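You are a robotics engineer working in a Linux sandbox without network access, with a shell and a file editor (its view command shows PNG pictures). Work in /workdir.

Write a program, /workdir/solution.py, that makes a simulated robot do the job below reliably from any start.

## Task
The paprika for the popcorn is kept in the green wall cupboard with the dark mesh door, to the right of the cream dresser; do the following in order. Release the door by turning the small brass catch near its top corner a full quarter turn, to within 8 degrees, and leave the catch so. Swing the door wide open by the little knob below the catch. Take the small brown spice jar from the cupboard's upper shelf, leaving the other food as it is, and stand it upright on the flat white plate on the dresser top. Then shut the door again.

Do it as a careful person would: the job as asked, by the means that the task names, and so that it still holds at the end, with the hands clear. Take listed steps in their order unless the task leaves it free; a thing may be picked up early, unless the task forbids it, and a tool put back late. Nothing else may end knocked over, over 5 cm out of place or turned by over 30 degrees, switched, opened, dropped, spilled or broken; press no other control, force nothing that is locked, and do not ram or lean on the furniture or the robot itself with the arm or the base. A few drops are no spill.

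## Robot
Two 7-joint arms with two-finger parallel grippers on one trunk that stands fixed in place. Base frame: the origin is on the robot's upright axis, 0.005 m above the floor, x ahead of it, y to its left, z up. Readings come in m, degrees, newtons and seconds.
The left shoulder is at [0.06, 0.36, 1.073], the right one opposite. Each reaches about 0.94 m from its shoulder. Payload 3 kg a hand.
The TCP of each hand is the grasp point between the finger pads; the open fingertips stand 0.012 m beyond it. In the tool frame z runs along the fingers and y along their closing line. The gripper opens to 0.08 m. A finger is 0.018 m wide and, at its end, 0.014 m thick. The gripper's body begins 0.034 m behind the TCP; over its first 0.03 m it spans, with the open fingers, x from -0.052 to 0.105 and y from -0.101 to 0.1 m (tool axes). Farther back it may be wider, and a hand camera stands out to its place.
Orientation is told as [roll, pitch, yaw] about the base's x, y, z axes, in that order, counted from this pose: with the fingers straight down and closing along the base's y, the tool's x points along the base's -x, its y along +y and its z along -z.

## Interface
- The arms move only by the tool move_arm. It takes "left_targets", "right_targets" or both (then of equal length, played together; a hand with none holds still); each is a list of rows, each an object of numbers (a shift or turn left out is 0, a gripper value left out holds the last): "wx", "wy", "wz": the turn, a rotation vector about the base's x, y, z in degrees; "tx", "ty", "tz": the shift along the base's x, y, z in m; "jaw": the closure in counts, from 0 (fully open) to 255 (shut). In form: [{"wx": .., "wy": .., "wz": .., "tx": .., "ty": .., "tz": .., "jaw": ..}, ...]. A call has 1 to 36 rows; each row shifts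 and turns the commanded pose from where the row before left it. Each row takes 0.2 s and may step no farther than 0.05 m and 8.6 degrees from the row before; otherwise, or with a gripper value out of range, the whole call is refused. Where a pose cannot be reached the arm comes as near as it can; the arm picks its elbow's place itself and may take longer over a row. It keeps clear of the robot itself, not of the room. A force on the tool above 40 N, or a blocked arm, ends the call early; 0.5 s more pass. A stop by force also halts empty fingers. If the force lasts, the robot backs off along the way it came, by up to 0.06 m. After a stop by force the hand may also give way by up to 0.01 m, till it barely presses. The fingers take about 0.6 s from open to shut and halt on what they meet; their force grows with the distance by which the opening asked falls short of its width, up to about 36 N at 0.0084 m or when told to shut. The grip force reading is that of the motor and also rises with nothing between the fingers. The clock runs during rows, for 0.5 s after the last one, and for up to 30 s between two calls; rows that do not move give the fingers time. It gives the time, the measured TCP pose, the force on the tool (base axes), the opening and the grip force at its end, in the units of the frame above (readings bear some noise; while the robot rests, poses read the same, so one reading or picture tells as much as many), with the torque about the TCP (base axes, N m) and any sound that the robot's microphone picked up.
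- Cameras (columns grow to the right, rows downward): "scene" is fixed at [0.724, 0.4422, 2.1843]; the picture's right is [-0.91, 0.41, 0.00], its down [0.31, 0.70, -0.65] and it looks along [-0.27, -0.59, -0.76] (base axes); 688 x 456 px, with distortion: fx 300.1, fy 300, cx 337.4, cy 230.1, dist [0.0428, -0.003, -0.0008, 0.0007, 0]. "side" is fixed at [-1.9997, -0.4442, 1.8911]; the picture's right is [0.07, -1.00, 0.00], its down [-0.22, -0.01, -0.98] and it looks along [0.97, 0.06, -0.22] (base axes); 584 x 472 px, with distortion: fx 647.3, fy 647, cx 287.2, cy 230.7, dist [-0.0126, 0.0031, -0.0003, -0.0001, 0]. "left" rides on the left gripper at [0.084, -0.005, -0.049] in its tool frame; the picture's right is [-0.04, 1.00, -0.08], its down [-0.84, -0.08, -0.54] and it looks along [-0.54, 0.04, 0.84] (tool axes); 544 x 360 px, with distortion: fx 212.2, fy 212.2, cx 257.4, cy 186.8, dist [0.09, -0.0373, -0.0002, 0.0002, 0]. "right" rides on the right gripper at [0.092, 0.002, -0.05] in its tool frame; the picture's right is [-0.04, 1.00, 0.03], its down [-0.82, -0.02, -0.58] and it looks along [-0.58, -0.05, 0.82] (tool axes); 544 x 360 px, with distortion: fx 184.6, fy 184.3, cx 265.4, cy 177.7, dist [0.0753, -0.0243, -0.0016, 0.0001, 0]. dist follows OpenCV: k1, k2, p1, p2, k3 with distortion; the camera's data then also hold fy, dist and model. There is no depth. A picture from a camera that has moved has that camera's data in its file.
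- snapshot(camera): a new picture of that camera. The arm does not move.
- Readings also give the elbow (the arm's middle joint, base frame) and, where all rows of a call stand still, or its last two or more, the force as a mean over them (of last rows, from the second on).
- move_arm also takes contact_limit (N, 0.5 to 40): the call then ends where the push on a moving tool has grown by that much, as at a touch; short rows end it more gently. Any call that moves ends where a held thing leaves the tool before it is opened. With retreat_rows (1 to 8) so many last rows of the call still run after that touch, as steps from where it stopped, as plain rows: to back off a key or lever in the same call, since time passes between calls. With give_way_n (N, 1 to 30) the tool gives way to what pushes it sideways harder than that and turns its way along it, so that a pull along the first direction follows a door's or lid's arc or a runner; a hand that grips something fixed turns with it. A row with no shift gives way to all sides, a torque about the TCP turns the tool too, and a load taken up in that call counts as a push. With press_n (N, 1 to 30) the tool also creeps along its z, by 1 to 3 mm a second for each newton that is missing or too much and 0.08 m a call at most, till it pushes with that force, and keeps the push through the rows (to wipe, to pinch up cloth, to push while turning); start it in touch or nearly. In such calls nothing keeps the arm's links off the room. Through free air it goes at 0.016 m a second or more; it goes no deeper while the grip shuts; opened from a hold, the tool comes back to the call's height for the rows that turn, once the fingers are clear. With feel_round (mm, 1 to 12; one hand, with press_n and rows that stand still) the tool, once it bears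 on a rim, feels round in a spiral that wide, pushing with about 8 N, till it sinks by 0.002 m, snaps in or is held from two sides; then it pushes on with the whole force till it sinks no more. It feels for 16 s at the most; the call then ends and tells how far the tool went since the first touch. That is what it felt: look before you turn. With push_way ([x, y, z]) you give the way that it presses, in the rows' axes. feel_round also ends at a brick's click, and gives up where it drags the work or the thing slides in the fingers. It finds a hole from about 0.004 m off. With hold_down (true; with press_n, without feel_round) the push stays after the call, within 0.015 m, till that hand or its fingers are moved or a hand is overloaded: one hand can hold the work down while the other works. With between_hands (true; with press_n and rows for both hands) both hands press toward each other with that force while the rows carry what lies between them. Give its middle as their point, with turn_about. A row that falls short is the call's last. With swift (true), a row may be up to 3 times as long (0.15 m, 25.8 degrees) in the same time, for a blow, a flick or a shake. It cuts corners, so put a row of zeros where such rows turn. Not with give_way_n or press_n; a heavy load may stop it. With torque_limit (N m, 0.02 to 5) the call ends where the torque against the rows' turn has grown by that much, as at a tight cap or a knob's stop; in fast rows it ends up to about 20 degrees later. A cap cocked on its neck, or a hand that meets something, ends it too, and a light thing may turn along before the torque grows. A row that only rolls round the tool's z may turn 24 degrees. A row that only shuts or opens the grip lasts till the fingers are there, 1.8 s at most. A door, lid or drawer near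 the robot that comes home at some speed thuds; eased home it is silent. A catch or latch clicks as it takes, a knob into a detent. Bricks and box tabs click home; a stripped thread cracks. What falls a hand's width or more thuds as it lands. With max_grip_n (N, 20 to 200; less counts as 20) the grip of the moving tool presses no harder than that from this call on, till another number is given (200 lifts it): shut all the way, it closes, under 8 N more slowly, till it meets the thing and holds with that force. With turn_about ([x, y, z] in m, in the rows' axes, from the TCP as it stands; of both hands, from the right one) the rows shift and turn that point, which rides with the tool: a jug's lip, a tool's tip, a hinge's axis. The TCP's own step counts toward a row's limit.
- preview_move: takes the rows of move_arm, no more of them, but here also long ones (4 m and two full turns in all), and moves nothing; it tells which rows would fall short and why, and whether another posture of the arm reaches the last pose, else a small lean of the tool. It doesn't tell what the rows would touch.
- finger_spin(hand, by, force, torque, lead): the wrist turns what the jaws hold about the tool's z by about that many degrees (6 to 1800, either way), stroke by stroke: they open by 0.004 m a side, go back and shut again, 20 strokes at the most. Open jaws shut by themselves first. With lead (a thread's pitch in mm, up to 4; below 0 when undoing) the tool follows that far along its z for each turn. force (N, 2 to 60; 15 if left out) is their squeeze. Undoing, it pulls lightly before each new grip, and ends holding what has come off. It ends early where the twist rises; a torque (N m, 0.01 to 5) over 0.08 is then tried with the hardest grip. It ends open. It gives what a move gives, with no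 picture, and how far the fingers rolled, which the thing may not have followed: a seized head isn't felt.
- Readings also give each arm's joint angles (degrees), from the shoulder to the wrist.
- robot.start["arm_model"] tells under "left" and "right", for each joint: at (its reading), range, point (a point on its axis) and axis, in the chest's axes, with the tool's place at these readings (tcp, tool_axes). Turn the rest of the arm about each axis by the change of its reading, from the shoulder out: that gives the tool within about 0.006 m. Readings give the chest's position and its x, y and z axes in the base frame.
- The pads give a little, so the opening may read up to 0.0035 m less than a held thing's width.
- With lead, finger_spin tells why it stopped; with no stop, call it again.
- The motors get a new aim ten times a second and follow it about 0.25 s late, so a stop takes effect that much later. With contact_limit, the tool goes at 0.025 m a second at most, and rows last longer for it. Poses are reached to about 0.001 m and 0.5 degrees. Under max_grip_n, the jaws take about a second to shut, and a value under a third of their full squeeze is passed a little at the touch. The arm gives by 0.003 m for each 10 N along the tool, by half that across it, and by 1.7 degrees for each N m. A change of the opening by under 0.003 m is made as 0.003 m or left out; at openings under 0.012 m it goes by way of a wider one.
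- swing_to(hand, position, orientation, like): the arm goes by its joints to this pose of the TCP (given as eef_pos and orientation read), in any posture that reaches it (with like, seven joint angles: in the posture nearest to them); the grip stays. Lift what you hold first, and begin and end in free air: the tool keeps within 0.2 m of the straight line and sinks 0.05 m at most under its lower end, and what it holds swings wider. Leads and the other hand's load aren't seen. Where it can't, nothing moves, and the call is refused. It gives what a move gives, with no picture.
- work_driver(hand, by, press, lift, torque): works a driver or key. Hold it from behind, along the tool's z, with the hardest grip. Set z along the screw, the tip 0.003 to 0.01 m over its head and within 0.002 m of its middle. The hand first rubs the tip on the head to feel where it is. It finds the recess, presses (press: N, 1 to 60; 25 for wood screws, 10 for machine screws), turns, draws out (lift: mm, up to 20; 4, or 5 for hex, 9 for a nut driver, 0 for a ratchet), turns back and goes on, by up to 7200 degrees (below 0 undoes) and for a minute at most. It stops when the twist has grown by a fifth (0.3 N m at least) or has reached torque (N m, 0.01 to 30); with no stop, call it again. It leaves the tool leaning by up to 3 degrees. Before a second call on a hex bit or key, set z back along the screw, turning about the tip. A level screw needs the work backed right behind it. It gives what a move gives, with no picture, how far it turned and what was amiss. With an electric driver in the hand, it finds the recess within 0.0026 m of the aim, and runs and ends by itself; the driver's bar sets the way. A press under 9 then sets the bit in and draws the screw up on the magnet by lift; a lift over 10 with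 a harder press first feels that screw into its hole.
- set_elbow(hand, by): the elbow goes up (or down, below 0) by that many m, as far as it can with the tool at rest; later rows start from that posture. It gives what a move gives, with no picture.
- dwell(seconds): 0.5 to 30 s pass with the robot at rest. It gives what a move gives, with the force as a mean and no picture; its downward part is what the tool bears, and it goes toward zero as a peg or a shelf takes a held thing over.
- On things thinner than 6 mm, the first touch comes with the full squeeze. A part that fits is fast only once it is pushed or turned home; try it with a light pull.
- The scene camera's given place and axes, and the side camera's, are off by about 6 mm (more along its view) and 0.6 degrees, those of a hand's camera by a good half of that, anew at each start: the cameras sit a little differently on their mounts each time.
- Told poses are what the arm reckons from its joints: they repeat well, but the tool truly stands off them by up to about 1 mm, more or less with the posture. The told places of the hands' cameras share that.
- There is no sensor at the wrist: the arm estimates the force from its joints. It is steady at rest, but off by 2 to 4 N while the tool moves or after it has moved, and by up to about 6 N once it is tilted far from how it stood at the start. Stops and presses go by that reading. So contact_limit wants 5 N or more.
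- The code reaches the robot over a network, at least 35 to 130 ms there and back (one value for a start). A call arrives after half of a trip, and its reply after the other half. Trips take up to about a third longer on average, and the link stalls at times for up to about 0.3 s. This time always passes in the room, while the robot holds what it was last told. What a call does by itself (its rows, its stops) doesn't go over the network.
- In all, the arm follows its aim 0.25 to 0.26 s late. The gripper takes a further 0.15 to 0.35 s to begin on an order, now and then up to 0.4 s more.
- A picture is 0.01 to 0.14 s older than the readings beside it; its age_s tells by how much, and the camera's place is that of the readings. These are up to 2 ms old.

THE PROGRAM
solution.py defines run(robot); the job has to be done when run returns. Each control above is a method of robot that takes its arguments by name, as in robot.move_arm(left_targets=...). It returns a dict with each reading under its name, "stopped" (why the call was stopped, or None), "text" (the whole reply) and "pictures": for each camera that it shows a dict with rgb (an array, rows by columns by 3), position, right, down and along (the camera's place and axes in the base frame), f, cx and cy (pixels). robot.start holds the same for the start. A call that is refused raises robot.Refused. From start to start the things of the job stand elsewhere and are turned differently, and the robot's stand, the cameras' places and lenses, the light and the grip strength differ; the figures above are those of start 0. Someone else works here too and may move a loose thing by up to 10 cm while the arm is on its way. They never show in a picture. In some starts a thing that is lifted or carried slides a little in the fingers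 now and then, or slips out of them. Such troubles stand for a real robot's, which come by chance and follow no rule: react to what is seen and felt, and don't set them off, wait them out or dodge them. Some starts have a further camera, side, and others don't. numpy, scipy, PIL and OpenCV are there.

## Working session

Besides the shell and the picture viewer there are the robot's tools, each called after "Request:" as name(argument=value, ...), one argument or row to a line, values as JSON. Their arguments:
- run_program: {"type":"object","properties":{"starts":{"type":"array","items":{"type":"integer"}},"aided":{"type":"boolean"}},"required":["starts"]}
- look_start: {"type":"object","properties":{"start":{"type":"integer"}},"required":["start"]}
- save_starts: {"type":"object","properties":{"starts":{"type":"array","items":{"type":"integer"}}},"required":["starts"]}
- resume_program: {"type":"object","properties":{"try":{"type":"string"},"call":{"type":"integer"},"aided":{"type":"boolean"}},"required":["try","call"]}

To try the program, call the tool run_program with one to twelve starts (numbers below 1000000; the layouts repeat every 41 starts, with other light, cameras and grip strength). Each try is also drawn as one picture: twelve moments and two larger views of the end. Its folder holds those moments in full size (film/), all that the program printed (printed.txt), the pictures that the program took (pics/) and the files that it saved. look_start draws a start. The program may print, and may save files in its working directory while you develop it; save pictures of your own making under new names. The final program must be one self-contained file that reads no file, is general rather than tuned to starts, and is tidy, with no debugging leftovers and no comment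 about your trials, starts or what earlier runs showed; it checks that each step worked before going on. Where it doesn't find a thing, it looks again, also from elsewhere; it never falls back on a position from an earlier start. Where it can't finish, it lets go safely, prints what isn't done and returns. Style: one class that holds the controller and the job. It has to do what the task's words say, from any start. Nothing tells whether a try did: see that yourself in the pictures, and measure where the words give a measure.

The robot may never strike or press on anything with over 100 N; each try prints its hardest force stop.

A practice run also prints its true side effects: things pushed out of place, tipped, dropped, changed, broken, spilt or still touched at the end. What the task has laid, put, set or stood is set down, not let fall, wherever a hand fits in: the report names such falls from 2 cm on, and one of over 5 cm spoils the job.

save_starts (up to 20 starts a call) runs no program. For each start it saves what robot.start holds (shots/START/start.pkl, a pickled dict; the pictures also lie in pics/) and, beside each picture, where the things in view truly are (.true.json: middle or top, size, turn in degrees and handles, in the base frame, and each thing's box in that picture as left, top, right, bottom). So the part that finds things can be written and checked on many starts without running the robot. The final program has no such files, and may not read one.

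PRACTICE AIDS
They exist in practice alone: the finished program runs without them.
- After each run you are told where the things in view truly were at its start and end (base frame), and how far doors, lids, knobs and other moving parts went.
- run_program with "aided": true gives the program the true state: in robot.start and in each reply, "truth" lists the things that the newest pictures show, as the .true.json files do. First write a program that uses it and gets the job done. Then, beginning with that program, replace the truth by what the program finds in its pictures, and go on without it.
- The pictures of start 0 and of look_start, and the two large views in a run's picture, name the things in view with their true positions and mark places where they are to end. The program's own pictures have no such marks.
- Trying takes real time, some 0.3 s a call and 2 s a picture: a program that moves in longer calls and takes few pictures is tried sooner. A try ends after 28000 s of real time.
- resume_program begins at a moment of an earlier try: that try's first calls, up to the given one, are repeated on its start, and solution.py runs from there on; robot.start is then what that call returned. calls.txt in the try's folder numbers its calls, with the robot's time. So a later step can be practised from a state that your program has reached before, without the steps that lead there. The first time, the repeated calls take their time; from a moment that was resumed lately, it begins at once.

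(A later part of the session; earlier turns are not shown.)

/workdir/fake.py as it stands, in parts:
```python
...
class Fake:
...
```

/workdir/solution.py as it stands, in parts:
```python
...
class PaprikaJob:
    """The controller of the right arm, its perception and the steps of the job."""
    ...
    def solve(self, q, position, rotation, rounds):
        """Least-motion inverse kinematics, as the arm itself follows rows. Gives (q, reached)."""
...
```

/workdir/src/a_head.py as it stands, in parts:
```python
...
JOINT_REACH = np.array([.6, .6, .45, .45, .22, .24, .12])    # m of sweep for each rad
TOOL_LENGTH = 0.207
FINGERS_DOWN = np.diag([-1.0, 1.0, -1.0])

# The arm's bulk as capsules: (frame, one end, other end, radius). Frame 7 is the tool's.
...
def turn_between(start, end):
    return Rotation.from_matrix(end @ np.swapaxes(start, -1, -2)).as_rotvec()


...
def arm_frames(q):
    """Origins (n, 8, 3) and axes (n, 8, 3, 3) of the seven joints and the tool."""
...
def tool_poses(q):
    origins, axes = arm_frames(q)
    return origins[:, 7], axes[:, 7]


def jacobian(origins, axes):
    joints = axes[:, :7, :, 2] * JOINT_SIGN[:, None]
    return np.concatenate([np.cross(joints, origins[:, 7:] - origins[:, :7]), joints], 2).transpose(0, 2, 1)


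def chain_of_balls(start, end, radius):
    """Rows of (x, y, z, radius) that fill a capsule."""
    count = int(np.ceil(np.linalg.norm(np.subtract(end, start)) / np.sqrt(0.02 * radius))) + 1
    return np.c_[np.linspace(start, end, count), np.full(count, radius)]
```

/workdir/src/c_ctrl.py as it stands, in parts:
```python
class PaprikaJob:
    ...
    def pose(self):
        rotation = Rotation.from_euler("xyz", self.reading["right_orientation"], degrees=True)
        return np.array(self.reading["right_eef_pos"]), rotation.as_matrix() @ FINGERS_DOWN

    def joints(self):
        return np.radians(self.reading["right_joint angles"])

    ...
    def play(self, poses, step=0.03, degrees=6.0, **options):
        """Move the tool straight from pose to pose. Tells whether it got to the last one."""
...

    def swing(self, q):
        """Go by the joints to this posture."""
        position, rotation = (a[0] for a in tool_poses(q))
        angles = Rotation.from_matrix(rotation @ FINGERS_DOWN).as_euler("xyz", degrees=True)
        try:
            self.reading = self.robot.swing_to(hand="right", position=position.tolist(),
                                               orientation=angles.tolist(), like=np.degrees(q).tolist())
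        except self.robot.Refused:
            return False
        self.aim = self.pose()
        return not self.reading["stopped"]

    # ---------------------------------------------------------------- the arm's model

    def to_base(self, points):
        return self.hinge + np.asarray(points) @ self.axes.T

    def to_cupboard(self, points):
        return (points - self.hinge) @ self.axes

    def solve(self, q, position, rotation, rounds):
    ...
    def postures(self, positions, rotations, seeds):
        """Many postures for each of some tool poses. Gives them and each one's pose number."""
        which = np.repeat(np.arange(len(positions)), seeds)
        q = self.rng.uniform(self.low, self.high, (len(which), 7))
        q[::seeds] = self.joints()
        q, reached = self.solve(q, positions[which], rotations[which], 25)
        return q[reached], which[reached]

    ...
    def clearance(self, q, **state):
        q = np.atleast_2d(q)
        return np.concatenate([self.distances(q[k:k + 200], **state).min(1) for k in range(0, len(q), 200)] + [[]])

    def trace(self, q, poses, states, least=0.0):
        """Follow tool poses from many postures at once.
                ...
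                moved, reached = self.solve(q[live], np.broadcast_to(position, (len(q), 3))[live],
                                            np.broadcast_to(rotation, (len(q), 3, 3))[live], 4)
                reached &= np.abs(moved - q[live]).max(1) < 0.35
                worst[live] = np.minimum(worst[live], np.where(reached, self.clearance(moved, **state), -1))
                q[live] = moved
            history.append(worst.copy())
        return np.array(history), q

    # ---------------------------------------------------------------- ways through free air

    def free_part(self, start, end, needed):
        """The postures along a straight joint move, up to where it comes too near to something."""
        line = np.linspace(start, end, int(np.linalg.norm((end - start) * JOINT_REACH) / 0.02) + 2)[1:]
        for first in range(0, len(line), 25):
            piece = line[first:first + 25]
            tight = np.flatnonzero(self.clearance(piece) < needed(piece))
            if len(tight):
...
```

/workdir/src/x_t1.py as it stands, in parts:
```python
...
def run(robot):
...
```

```bash
cd /workdir; python3 - <<'E'
import re
s=open('src/c_ctrl.py').read()
s=s[:s.index("    # ---------------------------------------------------------------- ways through free air")].rstrip()+"\n"
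a=s.index("    def swing(self, q):");b=s.index("    # ---------------------------------------------------------------- the arm's model")
s=s[:a]+'''    def set_elbow_like(self, q):
        """Bring the elbow to the height that it has in this posture, with the tool at rest."""
        by = arm_frames(q)[0][0, 3, 2] - self.reading["right_elbow"][2]
        if abs(by) > 0.0015:
            self.reading = self.robot.set_elbow(hand="right", by=float(by + ELBOW_SLACK * np.sign(by)))
            self.aim = self.pose()
            return not self.reading["stopped"]
        return True

'''+s[b:]
open('src/c_ctrl.py','w').write(s)
s=open('src/a_head.py').read()
s=s.replace("TOOL_LENGTH = 0.207\n","TOOL_LENGTH = 0.207\nELBOW_SLACK = 0.004                                          # set_elbow stops this far short\n")
s=s.replace('''def chain_of_balls''','''def self_motion(q):
    """For each posture: the joint motion that leaves the tool at rest, how fast it lifts
    the elbow, and how far the arm is from a singularity."""
    origins, axes = arm_frames(q)
    _, gains, directions = np.linalg.svd(jacobian(origins, axes))
    lift = np.cross(axes[:, :3, :, 2], origins[:, 3:4] - origins[:, :3])[..., 2]
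    return directions[:, -1], (lift * directions[:, -1, :3]).sum(1), gains[:, -1]


def sweep(change):
    """About how far the arm's parts move for a change of the joints."""
    return np.linalg.norm(change * JOINT_REACH, axis=-1)


def chain_of_balls''')
open('src/a_head.py','w').write(s)
E
cat > src/d_route.py <<'E'

    # ---------------------------------------------------------------- ways through free air
    # A way is an array of rows: seven joint angles, then 1 where the step to them is made
    # by set_elbow and 0 where it is made by the least joint motion, as move_arm makes it.

    def steer(self, starts, ends, needed, steps=70):
        """Head from each start for its end until something is too near. Gives ways and arrivals."""
        q, count = starts.copy(), len(starts)
        ways, length = np.zeros((count, steps, 8)), np.zeros(count, int)
        arrived, by_elbow, live = np.zeros(count, bool), np.zeros(count, bool), np.arange(count)
        for step in range(steps):
            idle, lift, mobility = self_motion(q[live])
            rest = ends[live] - q[live]
            along = (idle * rest).sum(1)
            across = np.linalg.norm(rest - along[:, None] * idle, axis=1)
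            arrived[live] = (across < 0.01) & (np.abs(along) < 0.05)
            elbow = (by_elbow[live] | (across < 0.04)) & (np.abs(lift) > 0.05)
            elbow &= np.abs(along) > np.where(by_elbow[live], 0.01, 0.05)
            change = np.zeros_like(rest)
            for halfway in (False, True):
                if halfway:
                    idle = self_motion(q[live] + change / 2)[0]
                part = (idle * rest).sum(1, keepdims=True) * idle
                change = np.where(elbow[:, None], part, rest - part)
                change /= np.maximum(1, np.maximum(sweep(change) / 0.03, np.abs(change).max(1) / 0.1))[:, None]
            moved = q[live] + change
            going = ~arrived[live] & (elbow | (across > 0.01)) & ((mobility > 0.025) | (step < 2))
            going[going] = self.clearance(moved[going]) > needed(moved[going])
            by_elbow[live] = elbow
            live = live[going]
            if not len(live):
                break
            q[live], length[live] = moved[going], step + 1
            ways[live, step] = np.c_[q[live], by_elbow[live]]
        return [way[:n] for way, n in zip(ways, length)], arrived

    @staticmethod
    def effort(way):
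        """The cost of a way up to each of its rows."""
        steps = np.diff(way, axis=0)
        return np.r_[0, np.cumsum(sweep(steps[:, :7]) + 0.05 * np.abs(steps[:, 7]))]

    def find_way(self, goals, margin, rounds=40):
        """A way from here to one of the goals, by two random trees. Gives (way, goal number) or None."""
        start = self.joints()
        ends = np.vstack([start, goals])
        at_ends = self.clearance(ends) - 0.004

        def needed(q):
            return np.minimum(margin, (at_ends + 0.12 * sweep(q[:, None] - ends)).min(1))

        def extend(tree, targets, steps):
            tips = np.array([way[-1, :7] for way in tree])
            nearest = np.linalg.norm(targets[:, None] - tips, axis=2).argmin(1)
            ways, arrived = self.steer(tips[nearest], targets, needed, steps)
            whole = [np.vstack([tree[k], way]) for k, way in zip(nearest, ways)]
            for way, added in zip(whole, ways):
                tree.extend(way[:len(way) - cut] for cut in range(1, len(added), 6))
            return whole, arrived

        trees = [np.r_[start, 0][None]], [np.r_[goal, 0][None] for goal in goals]
        side, branches = 1, list(trees[1])
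        for _ in range(rounds):
            met, arrived = extend(trees[1 - side], np.array([way[-1, :7] for way in branches]), 70)
            if arrived.any():
                break
            side = 1 - side
            seeds = np.array([trees[side][k][-1, :7] for k in self.rng.integers(len(trees[side]), size=32)])
            branches, _ = extend(trees[side], np.clip(self.rng.normal(seeds, 0.7), self.low, self.high), 20)
        joined = []
        for k in np.flatnonzero(arrived):
            out, back = (met[k], branches[k]) if side else (branches[k], met[k])
            joined.append((np.vstack([out, np.c_[back[-2::-1, :7], back[:0:-1, 7]]]), back[0, :7]))
        way, goal = min(joined, key=lambda pair: self.effort(pair[0])[-1])
        return self.shorten(way, needed), int(sweep(goals - goal).argmin())

    def shorten(self, way, needed):
        for _ in range(6):
            effort = self.effort(way)
            first, last = np.sort(self.rng.integers(len(way), size=(2, 40)), axis=0)
            worth = effort[last] - effort[first] > sweep(way[last, :7] - way[first, :7]) + 0.15
            if not worth.any():
                break
            first, last = first[worth], last[worth]
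            cuts, arrived = self.steer(way[first, :7], way[last, :7], needed)
            options = [np.vstack([way[:first[k] + 1], cuts[k], way[last[k] + 1:]]) for k in np.flatnonzero(arrived)]
            best = min(options, key=lambda option: self.effort(option)[-1], default=way)
            if self.effort(best)[-1] < effort[-1] - 0.08:
                way = best
        return way

    def follow(self, way):
        """Move along a way. Gives up, with the arm at rest, where the real posture would come too near."""
        breaks = np.union1d(np.flatnonzero(np.diff(way[1:, 7])) + 1, np.arange(24, len(way) - 4, 24))
        for piece in np.split(way[1:], breaks.astype(int)):
            if not len(piece):
                continue
            if piece[0, 7]:
                if not self.set_elbow_like(piece[-1, :7]):
                    return False
                continue
            poses = list(zip(*tool_poses(piece[:, :7])))
            planned = min(self.clearance(np.vstack([self.joints(), piece[:, :7]])).min(), 0.04)
            expected = self.trace(self.joints()[None], poses, [{}] * len(poses), -1)[0][-1, 0]
            self.aim = self.pose()
            if expected < min(0.6 * planned, planned - 0.004) or not self.play(poses, 0.045, 8.0):
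                return False
        return True

    def travel(self, goals):
        """Take the arm through free air to one of these postures. Gives that one's number."""
        for margin in (0.05, 0.04, 0.04, 0.03, 0.03, 0.03, 0.02, 0.02):
            found = self.find_way(goals, margin)
            if found and self.follow(found[0]):
                origins, _ = arm_frames([goals[found[1]], self.joints()])
                if np.abs(origins[0] - origins[1]).max() < 0.015 and sweep(goals[found[1]] - self.joints()) < 0.07:
                    return found[1]
        raise RuntimeError("the arm found no free way")

    def best_postures(self, q, clearance, enough, count=40):
        """Numbers of the postures with the most room, those that need the least travel first."""
        room = np.minimum(clearance, enough)
        good = np.flatnonzero((room > 0.004) & (room > 0.8 * room.max(initial=0)))
        return good[np.argsort(sweep(q[good] - self.joints()))[:count]]

    def go_to(self, position, rotation):
        """Take the tool through free air to a pose. Tells whether any posture reaches it."""
        q, _ = self.postures(position[None], rotation[None], 300)
        room = self.clearance(q)
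        best = self.best_postures(q, room, 0.05)
        if not len(best):
            return False
        self.aim = start, heading = self.pose()
        twist = turn_between(heading, rotation)
        parts = np.linspace(0, 1, int(np.linalg.norm(position - start) / 0.02 + np.linalg.norm(twist) / 0.1) + 2)
        line = [(start + t * (position - start), Rotation.from_rotvec(t * twist).as_matrix() @ heading) for t in parts]
        straight = self.trace(self.joints()[None], line, [{}] * len(line))[0][:, 0]
        if straight[-1] < max(0.85 * min(0.045, straight[0], room[best].min()), 0.004):
            self.travel(q[best])
        return self.play([(position, rotation)])
E
cat src/a_head.py src/c_ctrl.py src/d_route.py src/e_door.py src/x_log.py src/x_t1.py > solution.py
time python3 -c "
import solution as M,fake
for i in (0,2,8,13): M.run(fake.Fake(M,i))" | grep  'cpu\|view\|set_e' | cut -c1-50 | awk '/set_e/{n++;next}{print $0,n}'; rm -f snap*.pkl
```

```text
view True 
view True 
cpu 1.08493486 
door 75.26644546244775 cpu 1.59644139 Traceback (most recent call last):
  File "<string>", line 3, in <module>
    for i in (0,2,8,13): M.run(fake.Fake(M,i))
                         ~~~~~^^^^^^^^^^^^^^^^
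  File "/workdir/solution.py", line 577, in run
    if j.door<100: j.stroke_door(103);print('door',j.door,'cpu',t());j.snap();j.snap('side')
                   ~~~~~~~~~~~~~^^^^^
  File "/workdir/solution.py", line 516, in stroke_door
    grip = grips[self.travel(q)]
                 ~~~~~~~~~~~^^^
  File "/workdir/solution.py", line 425, in travel
    if found and self.follow(found[0]):
                 ~~~~~~~~~~~^^^^^^^^^^
  File "/workdir/solution.py", line 410, in follow
    if not self.set_elbow_like(piece[-1, :7]):
           ~~~~~~~~~~~~~~~~~~~^^^^^^^^^^^^^^^
  File "/workdir/solution.py", line 222, in set_elbow_like
    self.reading = self.robot.set_elbow(hand="right", by=float(by + ELBOW_SLACK * np.sign(by)))
                   ~~~~~~~~~~~~~~~~~~~~^^^^^^^^^^^^^^^^^^^^^^^^^^^^^^^^^^^^^^^^^^^^^^^^^^^^^^^^
  File "/workdir/solution.py", line 542, in call
    try: a = getattr(s.r, name)(**k)
             ~~~~~~~^^^^^^^^^^^
AttributeError: 'Fake' object has no attribute 'set_elbow'

real	0m2.412s
user	0m2.417s
sys	0m0.118s
```

```bash
cd /workdir; cat >> fake.py <<'E'
    def set_elbow(s,hand,by):
        M=s.M;p,R=M.tool_poses(s.q);z=M.arm_frames(s.q)[0][0,3,2]+by
        for k in range(300):
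            d=z-M.arm_frames(s.q)[0][0,3,2];n,l,_=M.self_motion(s.q)
            if abs(d)<.005 or abs(l[0])<.004: break
            s.q=M.PaprikaJob.solve(s,s.q+.015*n[0]*np.sign(l[0]*d),p,R,2)[0][0];s.Q.append(s.q)
        s.t+=1.5;return s.out()
E
time python3 -c "
import solution as M,fake
for i in (0,2,8,13): M.run(fake.Fake(M,i))" | grep  'cpu\|view\|set_e' | cut -c1-50 | awk '/set_e/{n++;next}{printf "%s %d; ", $0,n}'; rm -f snap*.pkl
```

```text
view True 0; view True 0; cpu 1.07211682 0; door 75.26644546244775 cpu 1.5883549 0; door 91.11637372602283 cpu 2.59049451 3; door 103.00676839423876 cpu 3.639038239 4; Traceback (most recent call last):
  File "<string>", line 3, in <module>
    for i in (0,2,8,13): M.run(fake.Fake(M,i))
                         ~~~~~^^^^^^^^^^^^^^^^
  File "/workdir/solution.py", line 579, in run
    j.view(W([.24,.15,.40]),W([.2,-.15,.22]));print('cpu',t());j.snap('scene');j.snap('side')
    ~~~~~~^^^^^^^^^^^^^^^^^^^^^^^^^^^^^^^^^^^
  File "/workdir/solution.py", line 568, in view
    ok=s.go_to(eye-R@s.cam_p,R);print('view',ok)
  File "/workdir/solution.py", line 450, in go_to
    self.travel(q[best])
    ~~~~~~~~~~~^^^^^^^^^
  File "/workdir/solution.py", line 424, in travel
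    found = self.find_way(goals, margin)
  File "/workdir/solution.py", line 385, in find_way
    way, goal = min(joined, key=lambda pair: self.effort(pair[0])[-1])
                ~~~^^^^^^^^^^^^^^^^^^^^^^^^^^^^^^^^^^^^^^^^^^^^^^^^^^^
ValueError: min() iterable argument is empty

real	0m4.873s
user	0m4.987s
sys	0m0.077s
```

```bash
cd /workdir && ls && wc -l src/* && cat src/a_head.py
```

```text
arm.py
col.py
dev.py
fake.py
kin.py
mont.py
pics
room.py
runs
shots
solution.py
src
st1.py
st2.py
start0
tab.py
tab2.py
v
xbase.py
  152 src/a_head.py
  159 src/c_ctrl.py
  140 src/d_route.py
   80 src/e_door.py
   16 src/x_dev.py
   22 src/x_log.py
   30 src/x_t1.py
   30 src/x_t2.py
  629 total
"""Fetch the spice jar from the mesh-door wall cupboard and stand it on the plate.

The right arm does the job and its hand camera finds the things. The open door stands
just in front of the shoulder, so every move is checked on a model of the whole arm.

Cupboard frame: origin at the foot of the door's hinge, x along the shut door, y out
into the room, z up. Lengths are in m, joint angles in rad, other angles in degrees.
"""
import cv2
import numpy as np
from scipy import ndimage, optimize
from scipy.spatial.transform import Rotation

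# The arm: (offset, length, twist sign) per joint, and how readings map to these angles.
SHOULDER = np.array([0.06, -0.36, 1.073])
LINKS = [(0, 0, 0), (0, 0, -1), (0, .316, 1), (.0825, 0, 1), (-.0825, .384, -1), (0, 0, 1), (.088, 0, 1)]
JOINT_SIGN = np.array([1, 1, 1, -1, 1, -1, 1.0])
JOINT_ZERO = np.radians([0, 0, 0, 0, 0, 180, 180])
JOINT_REACH = np.array([.6, .6, .45, .45, .22, .24, .12])    # m of sweep for each rad
TOOL_LENGTH = 0.207
ELBOW_SLACK = 0.004                                          # set_elbow stops this far short
FINGERS_DOWN = np.diag([-1.0, 1.0, -1.0])

# The arm's bulk as capsules: (frame, one end, other end, radius). Frame 7 is the tool's.
BULK = [
    (0, (0, 0, 0), (0, -.078, 0), .057), (0, (0, -.02, -.07), (0, 0, -.16), .07),
    (1, (0, 0, .01), (0, -.18, 0), .056), (1, (0, 0, .08), (0, -.15, .012), .057),
    (2, (0, 0, -.11), (0, 0, -.07), .056), (2, (.02, .003, -.055), (.0825, .01, 0), .056),
    (2, (.02, .016, -.075), (.0825, .062, 0), .056),
    (3, (0, 0, .01), (-.0625, .055, .003), .056), (3, (0, 0, .062), (-.0625, .078, .016), .056),
    (3, (-.0825, .07, 0), (-.0825, .11, 0), .056),
    (4, (0, 0, -.245), (0, 0, -.215), .056), (4, (0, .025, -.2), (0, .045, -.18), .048),
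    (4, (.012, .07, -.15), (.016, .098, -.03), .029), (4, (-.012, .07, -.15), (-.016, .098, -.03), .029),
    (4, (0, .055, 0), (0, .083, 0), .051),
    (5, (0, 0, -.025), (0, 0, .01), .049), (5, (.03, 0, .01), (.06, 0, .008), .048),
    (5, (.045, .022, 0), (.045, .022, 0), .045), (5, (.088, .044, 0), (.088, -.07, 0), .045),
    (7, (0, -.04, -.125), (0, -.072, -.123), .026),
    (7, (0, -.084, -.053), (0, .084, -.053), .022), (7, (0, -.078, -.08), (0, .078, -.08), .028),
    (7, (.045, 0, -.08), (.07, 0, -.065), .013), (7, (.09, 0, -.053), (.09, 0, -.053), .024),
]

# The robot's own stand, mast, head and left arm, as boxes in the base frame.
ROBOT_BOXES = np.array([
    [[-.26, -.52, .00], [.18, .52, .75]], [[-.22, -.04, .70], [-.14, .04, 1.6]],
    [[-.23, -.14, 1.47], [-.05, .07, 1.62]], [[-.02, .23, .70], [.20, .49, 1.52]],
    [[.20, .23, 1.29], [.63, .49, 1.60]]])

# Until the cupboard is found, the arm keeps out of this space ahead and to the right.
UNSEEN_BOXES = np.array([[[-1, -2, 0], [2, -.66, 3]], [[.72, -2, 0], [2, 2, 3]], [[.35, -2, 0], [2, 2, 1.12]]])

# The cupboard and its fittings, in the cupboard frame.
DOOR_WIDTH, DOOR_HEIGHT, DOOR_THICK, DOOR_RAIL = 0.392, 0.44, 0.018, 0.035
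DOOR_WIDE = 103.0
KNOB = np.array([0.372, 0.021, 0.12])
KNOB_BACK = 0.045
CATCH = np.array([0.407, 0.021, 0.30])
SHELF_TOP = 0.228
DOOR_BOX = np.array([[[0, -DOOR_THICK, 0], [DOOR_WIDTH, 0, DOOR_HEIGHT]]])
KNOB_BOX = np.array([[[.36, 0, .108], [.384, .027, .132]]])
CATCH_BOX = np.array([[[.395, -.02, .29], [.418, .032, .346]]])
CASE_BOXES = np.array([
    [[0, -.042, -.005], [.022, -.02, .445]], [[0, -.32, -.005], [.012, -.02, .445]],
    [[.398, -.32, -.005], [.42, -.02, .445]], [[0, -.32, .423], [.42, -.02, .445]],
    [[0, -.32, -.005], [.42, -.022, SHELF_TOP]], [[-2, -.6, -1.3], [1, -.305, 2]]])

# Space that the arm keeps out of, in the cupboard frame: wall shelves, the dresser and
# what stands on it, the worktop, the window shutter and the sideboard.
ROOM_BOXES = np.array([
    [[.575, .06, .07], [.9, 2, .30]], [[.565, .06, .43], [.9, 2, .75]], [[.77, -.4, -1.3], [.9, 2, 2]],
    [[.28, .13, -1.3], [.9, 1.05, -.338]], [[.15, 1.04, -1.3], [.9, 2, -.29]],
    [[.38, .19, -.4], [.64, .45, -.125]], [[.32, .45, -.4], [.72, .68, -.26]],
    [[.53, .66, -.4], [.76, .9, -.06]], [[-.55, -.3, .04], [-.04, .03, .9]],
    [[-1.5, -.3, -1.3], [-.02, .2, -.2]], [[-1.5, -.3, -.3], [-.55, .15, .06]]])


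def unit(v):
    v = np.asarray(v, float)
    return v / np.linalg.norm(v, axis=-1, keepdims=True)


def turn(axis, degrees):
    """Rotation matrix about 'x', 'y' or 'z'; a stack of them for an array of angles."""
    vector = np.asarray(degrees, float)[..., None] * np.eye(3)["xyz".index(axis)]
    return Rotation.from_rotvec(vector, degrees=True).as_matrix()


def axes_of(z, x):
    """Orthonormal axes with this z, and x as near to the given one as can be."""
    z = unit(z)
    y = unit(np.cross(z, x))
    return np.stack([np.cross(y, z), y, z], -1)


def turn_between(start, end):
    return Rotation.from_matrix(end @ np.swapaxes(start, -1, -2)).as_rotvec()


def box_distance(points, boxes):
    """Signed distance from each point to the nearest of some axis-aligned boxes."""
    x, y, z = (np.ascontiguousarray(points[..., k]) for k in range(3))
    nearest = np.full(x.shape, np.inf)
    for middle, half in zip(boxes.mean(1), (boxes[:, 1] - boxes[:, 0]) / 2):
        a, b, c = (np.abs(v - m) - h for v, m, h in zip((x, y, z), middle, half))
        outside = np.sqrt(np.maximum(a, 0) ** 2 + np.maximum(b, 0) ** 2 + np.maximum(c, 0) ** 2)
        nearest = np.minimum(nearest, outside + np.minimum(np.maximum(np.maximum(a, b), c), 0))
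    return nearest


def arm_frames(q):
    """Origins (n, 8, 3) and axes (n, 8, 3, 3) of the seven joints and the tool."""
    q = np.atleast_2d(q) * JOINT_SIGN + JOINT_ZERO
    origins, axes = np.empty((len(q), 8, 3)), np.empty((len(q), 8, 3, 3))
    point, (x, y, z) = SHOULDER, np.eye(3)
    for k, (offset, length, twist) in enumerate(LINKS):
        if twist:
            y, z = twist * z, -twist * y
        point = point + offset * x + length * z
        cos, sin = np.cos(q[:, k:k + 1]), np.sin(q[:, k:k + 1])
        x, y = cos * x + sin * y, cos * y - sin * x
        origins[:, k], axes[:, k, :, 0], axes[:, k, :, 1], axes[:, k, :, 2] = point, x, y, z
    origins[:, 7], axes[:, 7] = point + TOOL_LENGTH * z, axes[:, 6]
    return origins, axes


def tool_poses(q):
    origins, axes = arm_frames(q)
    return origins[:, 7], axes[:, 7]


def jacobian(origins, axes):
    joints = axes[:, :7, :, 2] * JOINT_SIGN[:, None]
    return np.concatenate([np.cross(joints, origins[:, 7:] - origins[:, :7]), joints], 2).transpose(0, 2, 1)


def self_motion(q):
    """For each posture: the joint motion that leaves the tool at rest, how fast it lifts
    the elbow, and how far the arm is from a singularity."""
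    origins, axes = arm_frames(q)
    _, gains, directions = np.linalg.svd(jacobian(origins, axes))
    lift = np.cross(axes[:, :3, :, 2], origins[:, 3:4] - origins[:, :3])[..., 2]
    return directions[:, -1], (lift * directions[:, -1, :3]).sum(1), gains[:, -1]


def sweep(change):
    """About how far the arm's parts move for a change of the joints."""
    return np.linalg.norm(change * JOINT_REACH, axis=-1)


def chain_of_balls(start, end, radius):
    """Rows of (x, y, z, radius) that fill a capsule."""
    count = int(np.ceil(np.linalg.norm(np.subtract(end, start)) / np.sqrt(0.02 * radius))) + 1
    return np.c_[np.linspace(start, end, count), np.full(count, radius)]
```

```bash
cd /workdir && cat src/c_ctrl.py src/d_route.py
```

```text
class PaprikaJob:
    """The controller of the right arm, its perception and the steps of the job."""

    def __init__(self, robot):
        self.robot = robot
        self.rng = np.random.default_rng(0)
        self.low, self.high = np.radians(robot.start["arm_model"]["right"]["range"]).T
        self.reading = robot.start
        self.aim = self.pose()
        chains = [chain_of_balls(*capsule) for _, *capsule in BULK]
        self.balls = np.vstack(chains)
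        self.ball_frame = np.repeat([capsule[0] for capsule in BULK], [len(c) for c in chains])
        near, far = np.meshgrid(self.ball_frame, self.ball_frame, indexing="ij")
        may_meet = (near <= 1) & (far >= 5) | (near <= 4) & (far == 7)
        self.ball_pairs = np.where(may_meet, self.balls[:, 3] + self.balls[:, 3:], -np.inf)
        self.hinge = self.axes = None      # the cupboard frame, once found
        self.door = 0.0                    # the door's opening angle
        self.food = np.zeros((0, 4))       # balls round the things on the shelf, cupboard frame
        self.load = np.zeros((0, 4))       # balls round the held jar, tool frame
        self.init_camera()

    # ---------------------------------------------------------------- readings and moves

    def pose(self):
        rotation = Rotation.from_euler("xyz", self.reading["right_orientation"], degrees=True)
        return np.array(self.reading["right_eef_pos"]), rotation.as_matrix() @ FINGERS_DOWN

    def joints(self):
        return np.radians(self.reading["right_joint angles"])

    def gap(self):
        return self.reading["right_finger_gap"]

    def force(self):
        return np.array(self.reading["right_wrist_force"])

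    def play(self, poses, step=0.03, degrees=6.0, **options):
        """Move the tool straight from pose to pose. Tells whether it got to the last one."""
        rows = []
        for position, rotation in poses:
            shift, twist = position - self.aim[0], np.degrees(turn_between(self.aim[1], rotation))
            count = int(max(np.linalg.norm(shift) / step, np.linalg.norm(twist) / degrees)) + 1
            values = (np.r_[shift, twist] / count).tolist()
            rows += [dict(zip(("tx", "ty", "tz", "wx", "wy", "wz"), values))] * count
            self.aim = position, rotation
        for first in range(0, len(rows), 36):
            self.reading = self.robot.move_arm(right_targets=rows[first:first + 36], **options)
            if self.reading["stopped"]:
                break
        position, rotation = self.pose()
        arrived = (not self.reading["stopped"] and np.linalg.norm(position - self.aim[0]) < 0.012
                   and np.linalg.norm(turn_between(rotation, self.aim[1])) < 0.1)
        if not arrived:
            self.aim = position, rotation
        return arrived

    def shift(self, by, step=0.02, **options):
        return self.play([(self.aim[0] + by, self.aim[1])], step, **options)

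    def set_gap(self, gap, squeeze=200):
        jaw = int(round(255 * (1 - np.clip(gap / 0.08, 0, 1))))
        self.reading = self.robot.move_arm(right_targets=[{"jaw": jaw}, {"tx": 0}, {"tx": 0}], max_grip_n=squeeze)

    def set_elbow_like(self, q):
        """Bring the elbow to the height that it has in this posture, with the tool at rest."""
        by = arm_frames(q)[0][0, 3, 2] - self.reading["right_elbow"][2]
        if abs(by) > 0.0015:
            self.reading = self.robot.set_elbow(hand="right", by=float(by + ELBOW_SLACK * np.sign(by)))
            self.aim = self.pose()
            return not self.reading["stopped"]
        return True

    # ---------------------------------------------------------------- the arm's model

    def to_base(self, points):
        return self.hinge + np.asarray(points) @ self.axes.T

    def to_cupboard(self, points):
        return (points - self.hinge) @ self.axes

    def solve(self, q, position, rotation, rounds):
        """Least-motion inverse kinematics, as the arm itself follows rows. Gives (q, reached)."""
        q = np.atleast_2d(q)
        for left in range(rounds, -1, -1):
            origins, axes = arm_frames(q)
            error = np.c_[position - origins[:, 7], turn_between(axes[:, 7], rotation)]
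            if left:
                slope = jacobian(origins, axes)
                across = slope.transpose(0, 2, 1)
                change = (across @ np.linalg.solve(slope @ across + 1e-4 * np.eye(6), error[..., None]))[..., 0]
                change /= np.maximum(1, np.abs(change).max(1, keepdims=True) / 0.4)
                q = np.clip(q + change, self.low, self.high)
        return q, np.linalg.norm(error, axis=1) < 1e-3

    def postures(self, positions, rotations, seeds):
        """Many postures for each of some tool poses. Gives them and each one's pose number."""
        which = np.repeat(np.arange(len(positions)), seeds)
        q = self.rng.uniform(self.low, self.high, (len(which), 7))
        q[::seeds] = self.joints()
        q, reached = self.solve(q, positions[which], rotations[which], 25)
        return q[reached], which[reached]

    def distances(self, q, door=None, working=False, gap=None):
        """How far each part of the arm is from all that it must not touch, for each posture.

        While working, the fingers and the fittings that they take are left out.
        """
        q = np.atleast_2d(q)
        origins, axes = arm_frames(q)
        half = (self.gap() if gap is None else gap) / 2
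        fingers = [(0, side * (half + out), z, radius) for side in (-1, 1)
                   for out, z, radius in ((.006, .003, .0105), (.008, -.012, .011), (.013, -.027, .014))]
        carried = np.zeros((0, 4)) if working else np.vstack([fingers, self.load])
        balls = np.vstack([self.balls, carried])
        frame = np.r_[self.ball_frame, np.full(len(carried), 7)]
        points = origins[:, frame] + np.einsum("nsij,sj->nsi", axes[:, frame], balls[:, :3])
        nearest = box_distance(points, ROBOT_BOXES)
        if self.hinge is None:
            nearest = np.minimum(nearest, box_distance(points, UNSEEN_BOXES))
        else:
            local = self.to_cupboard(points)
            on_door = local @ turn("z", self.door if door is None else door)
            parts = [(local, ROOM_BOXES), (local, CASE_BOXES), (on_door, DOOR_BOX)]
            if not working:
                parts += [(local, CATCH_BOX), (on_door, KNOB_BOX)]
            for part in parts:
                nearest = np.minimum(nearest, box_distance(*part))
            for ball in self.food:
                nearest = np.minimum(nearest, np.linalg.norm(local - ball[:3], axis=-1) - ball[3])
        upper, lower = np.flatnonzero(self.ball_frame <= 4)[::2], np.flatnonzero(self.ball_frame >= 5)
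        a, b = points[:, upper], points[:, lower]
        apart = np.sqrt(np.abs((a * a).sum(2)[:, :, None] + (b * b).sum(2)[:, None] - 2 * a @ b.transpose(0, 2, 1)))
        itself = (apart - self.ball_pairs[np.ix_(upper, lower)]).min((1, 2))
        limits = 0.4 * np.minimum(q - self.low, self.high - q)
        stretch = 0.4 * (q[:, 3] - np.radians(30))
        return np.c_[nearest - balls[:, 3], itself, limits, stretch]

    def clearance(self, q, **state):
        q = np.atleast_2d(q)
        return np.concatenate([self.distances(q[k:k + 200], **state).min(1) for k in range(0, len(q), 200)] + [[]])

    def trace(self, q, poses, states, least=0.0):
        """Follow tool poses from many postures at once.

        Gives the least clearance so far at each pose, (poses, postures), and the last postures.
        """
        q, worst, history = q.copy(), np.full(len(q), np.inf), []
        for (position, rotation), state in zip(poses, states):
            live = np.flatnonzero(worst > least)
            if len(live):
                moved, reached = self.solve(q[live], np.broadcast_to(position, (len(q), 3))[live],
                                            np.broadcast_to(rotation, (len(q), 3, 3))[live], 4)
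                reached &= np.abs(moved - q[live]).max(1) < 0.35
                worst[live] = np.minimum(worst[live], np.where(reached, self.clearance(moved, **state), -1))
                q[live] = moved
            history.append(worst.copy())
        return np.array(history), q

    # ---------------------------------------------------------------- ways through free air
    # A way is an array of rows: seven joint angles, then 1 where the step to them is made
    # by set_elbow and 0 where it is made by the least joint motion, as move_arm makes it.

    def steer(self, starts, ends, needed, steps=70):
        """Head from each start for its end until something is too near. Gives ways and arrivals."""
        q, count = starts.copy(), len(starts)
        ways, length = np.zeros((count, steps, 8)), np.zeros(count, int)
        arrived, by_elbow, live = np.zeros(count, bool), np.zeros(count, bool), np.arange(count)
        for step in range(steps):
            idle, lift, mobility = self_motion(q[live])
            rest = ends[live] - q[live]
            along = (idle * rest).sum(1)
            across = np.linalg.norm(rest - along[:, None] * idle, axis=1)
            arrived[live] = (across < 0.01) & (np.abs(along) < 0.05)
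            elbow = (by_elbow[live] | (across < 0.04)) & (np.abs(lift) > 0.05)
            elbow &= np.abs(along) > np.where(by_elbow[live], 0.01, 0.05)
            change = np.zeros_like(rest)
            for halfway in (False, True):
                if halfway:
                    idle = self_motion(q[live] + change / 2)[0]
                part = (idle * rest).sum(1, keepdims=True) * idle
                change = np.where(elbow[:, None], part, rest - part)
                change /= np.maximum(1, np.maximum(sweep(change) / 0.03, np.abs(change).max(1) / 0.1))[:, None]
            moved = q[live] + change
            going = ~arrived[live] & (elbow | (across > 0.01)) & ((mobility > 0.025) | (step < 2))
            going[going] = self.clearance(moved[going]) > needed(moved[going])
            by_elbow[live] = elbow
            live = live[going]
            if not len(live):
                break
            q[live], length[live] = moved[going], step + 1
            ways[live, step] = np.c_[q[live], by_elbow[live]]
        return [way[:n] for way, n in zip(ways, length)], arrived

    @staticmethod
    def effort(way):
        """The cost of a way up to each of its rows."""
        steps = np.diff(way, axis=0)
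        return np.r_[0, np.cumsum(sweep(steps[:, :7]) + 0.05 * np.abs(steps[:, 7]))]

    def find_way(self, goals, margin, rounds=40):
        """A way from here to one of the goals, by two random trees. Gives (way, goal number) or None."""
        start = self.joints()
        ends = np.vstack([start, goals])
        at_ends = self.clearance(ends) - 0.004

        def needed(q):
            return np.minimum(margin, (at_ends + 0.12 * sweep(q[:, None] - ends)).min(1))

        def extend(tree, targets, steps):
            tips = np.array([way[-1, :7] for way in tree])
            nearest = np.linalg.norm(targets[:, None] - tips, axis=2).argmin(1)
            ways, arrived = self.steer(tips[nearest], targets, needed, steps)
            whole = [np.vstack([tree[k], way]) for k, way in zip(nearest, ways)]
            for way, added in zip(whole, ways):
                tree.extend(way[:len(way) - cut] for cut in range(1, len(added), 6))
            return whole, arrived

        trees = [np.r_[start, 0][None]], [np.r_[goal, 0][None] for goal in goals]
        side, branches = 1, list(trees[1])
        for _ in range(rounds):
            met, arrived = extend(trees[1 - side], np.array([way[-1, :7] for way in branches]), 70)
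            if arrived.any():
                break
            side = 1 - side
            seeds = np.array([trees[side][k][-1, :7] for k in self.rng.integers(len(trees[side]), size=32)])
            branches, _ = extend(trees[side], np.clip(self.rng.normal(seeds, 0.7), self.low, self.high), 20)
        joined = []
        for k in np.flatnonzero(arrived):
            out, back = (met[k], branches[k]) if side else (branches[k], met[k])
            joined.append((np.vstack([out, np.c_[back[-2::-1, :7], back[:0:-1, 7]]]), back[0, :7]))
        way, goal = min(joined, key=lambda pair: self.effort(pair[0])[-1])
        return self.shorten(way, needed), int(sweep(goals - goal).argmin())

    def shorten(self, way, needed):
        for _ in range(6):
            effort = self.effort(way)
            first, last = np.sort(self.rng.integers(len(way), size=(2, 40)), axis=0)
            worth = effort[last] - effort[first] > sweep(way[last, :7] - way[first, :7]) + 0.15
            if not worth.any():
                break
            first, last = first[worth], last[worth]
            cuts, arrived = self.steer(way[first, :7], way[last, :7], needed)
            options = [np.vstack([way[:first[k] + 1], cuts[k], way[last[k] + 1:]]) for k in np.flatnonzero(arrived)]
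            best = min(options, key=lambda option: self.effort(option)[-1], default=way)
            if self.effort(best)[-1] < effort[-1] - 0.08:
                way = best
        return way

    def follow(self, way):
        """Move along a way. Gives up, with the arm at rest, where the real posture would come too near."""
        breaks = np.union1d(np.flatnonzero(np.diff(way[1:, 7])) + 1, np.arange(24, len(way) - 4, 24))
        for piece in np.split(way[1:], breaks.astype(int)):
            if not len(piece):
                continue
            if piece[0, 7]:
                if not self.set_elbow_like(piece[-1, :7]):
                    return False
                continue
            poses = list(zip(*tool_poses(piece[:, :7])))
            planned = min(self.clearance(np.vstack([self.joints(), piece[:, :7]])).min(), 0.04)
            expected = self.trace(self.joints()[None], poses, [{}] * len(poses), -1)[0][-1, 0]
            self.aim = self.pose()
            if expected < min(0.6 * planned, planned - 0.004) or not self.play(poses, 0.045, 8.0):
                return False
        return True

    def travel(self, goals):
        """Take the arm through free air to one of these postures. Gives that one's number."""
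        for margin in (0.05, 0.04, 0.04, 0.03, 0.03, 0.03, 0.02, 0.02):
            found = self.find_way(goals, margin)
            if found and self.follow(found[0]):
                origins, _ = arm_frames([goals[found[1]], self.joints()])
                if np.abs(origins[0] - origins[1]).max() < 0.015 and sweep(goals[found[1]] - self.joints()) < 0.07:
                    return found[1]
        raise RuntimeError("the arm found no free way")

    def best_postures(self, q, clearance, enough, count=40):
        """Numbers of the postures with the most room, those that need the least travel first."""
        room = np.minimum(clearance, enough)
        good = np.flatnonzero((room > 0.004) & (room > 0.8 * room.max(initial=0)))
        return good[np.argsort(sweep(q[good] - self.joints()))[:count]]

    def go_to(self, position, rotation):
        """Take the tool through free air to a pose. Tells whether any posture reaches it."""
        q, _ = self.postures(position[None], rotation[None], 300)
        room = self.clearance(q)
        best = self.best_postures(q, room, 0.05)
        if not len(best):
            return False
        self.aim = start, heading = self.pose()
        twist = turn_between(heading, rotation)
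        parts = np.linspace(0, 1, int(np.linalg.norm(position - start) / 0.02 + np.linalg.norm(twist) / 0.1) + 2)
        line = [(start + t * (position - start), Rotation.from_rotvec(t * twist).as_matrix() @ heading) for t in parts]
        straight = self.trace(self.joints()[None], line, [{}] * len(line))[0][:, 0]
        if straight[-1] < max(0.85 * min(0.045, straight[0], room[best].min()), 0.004):
            self.travel(q[best])
        return self.play([(position, rotation)])
```

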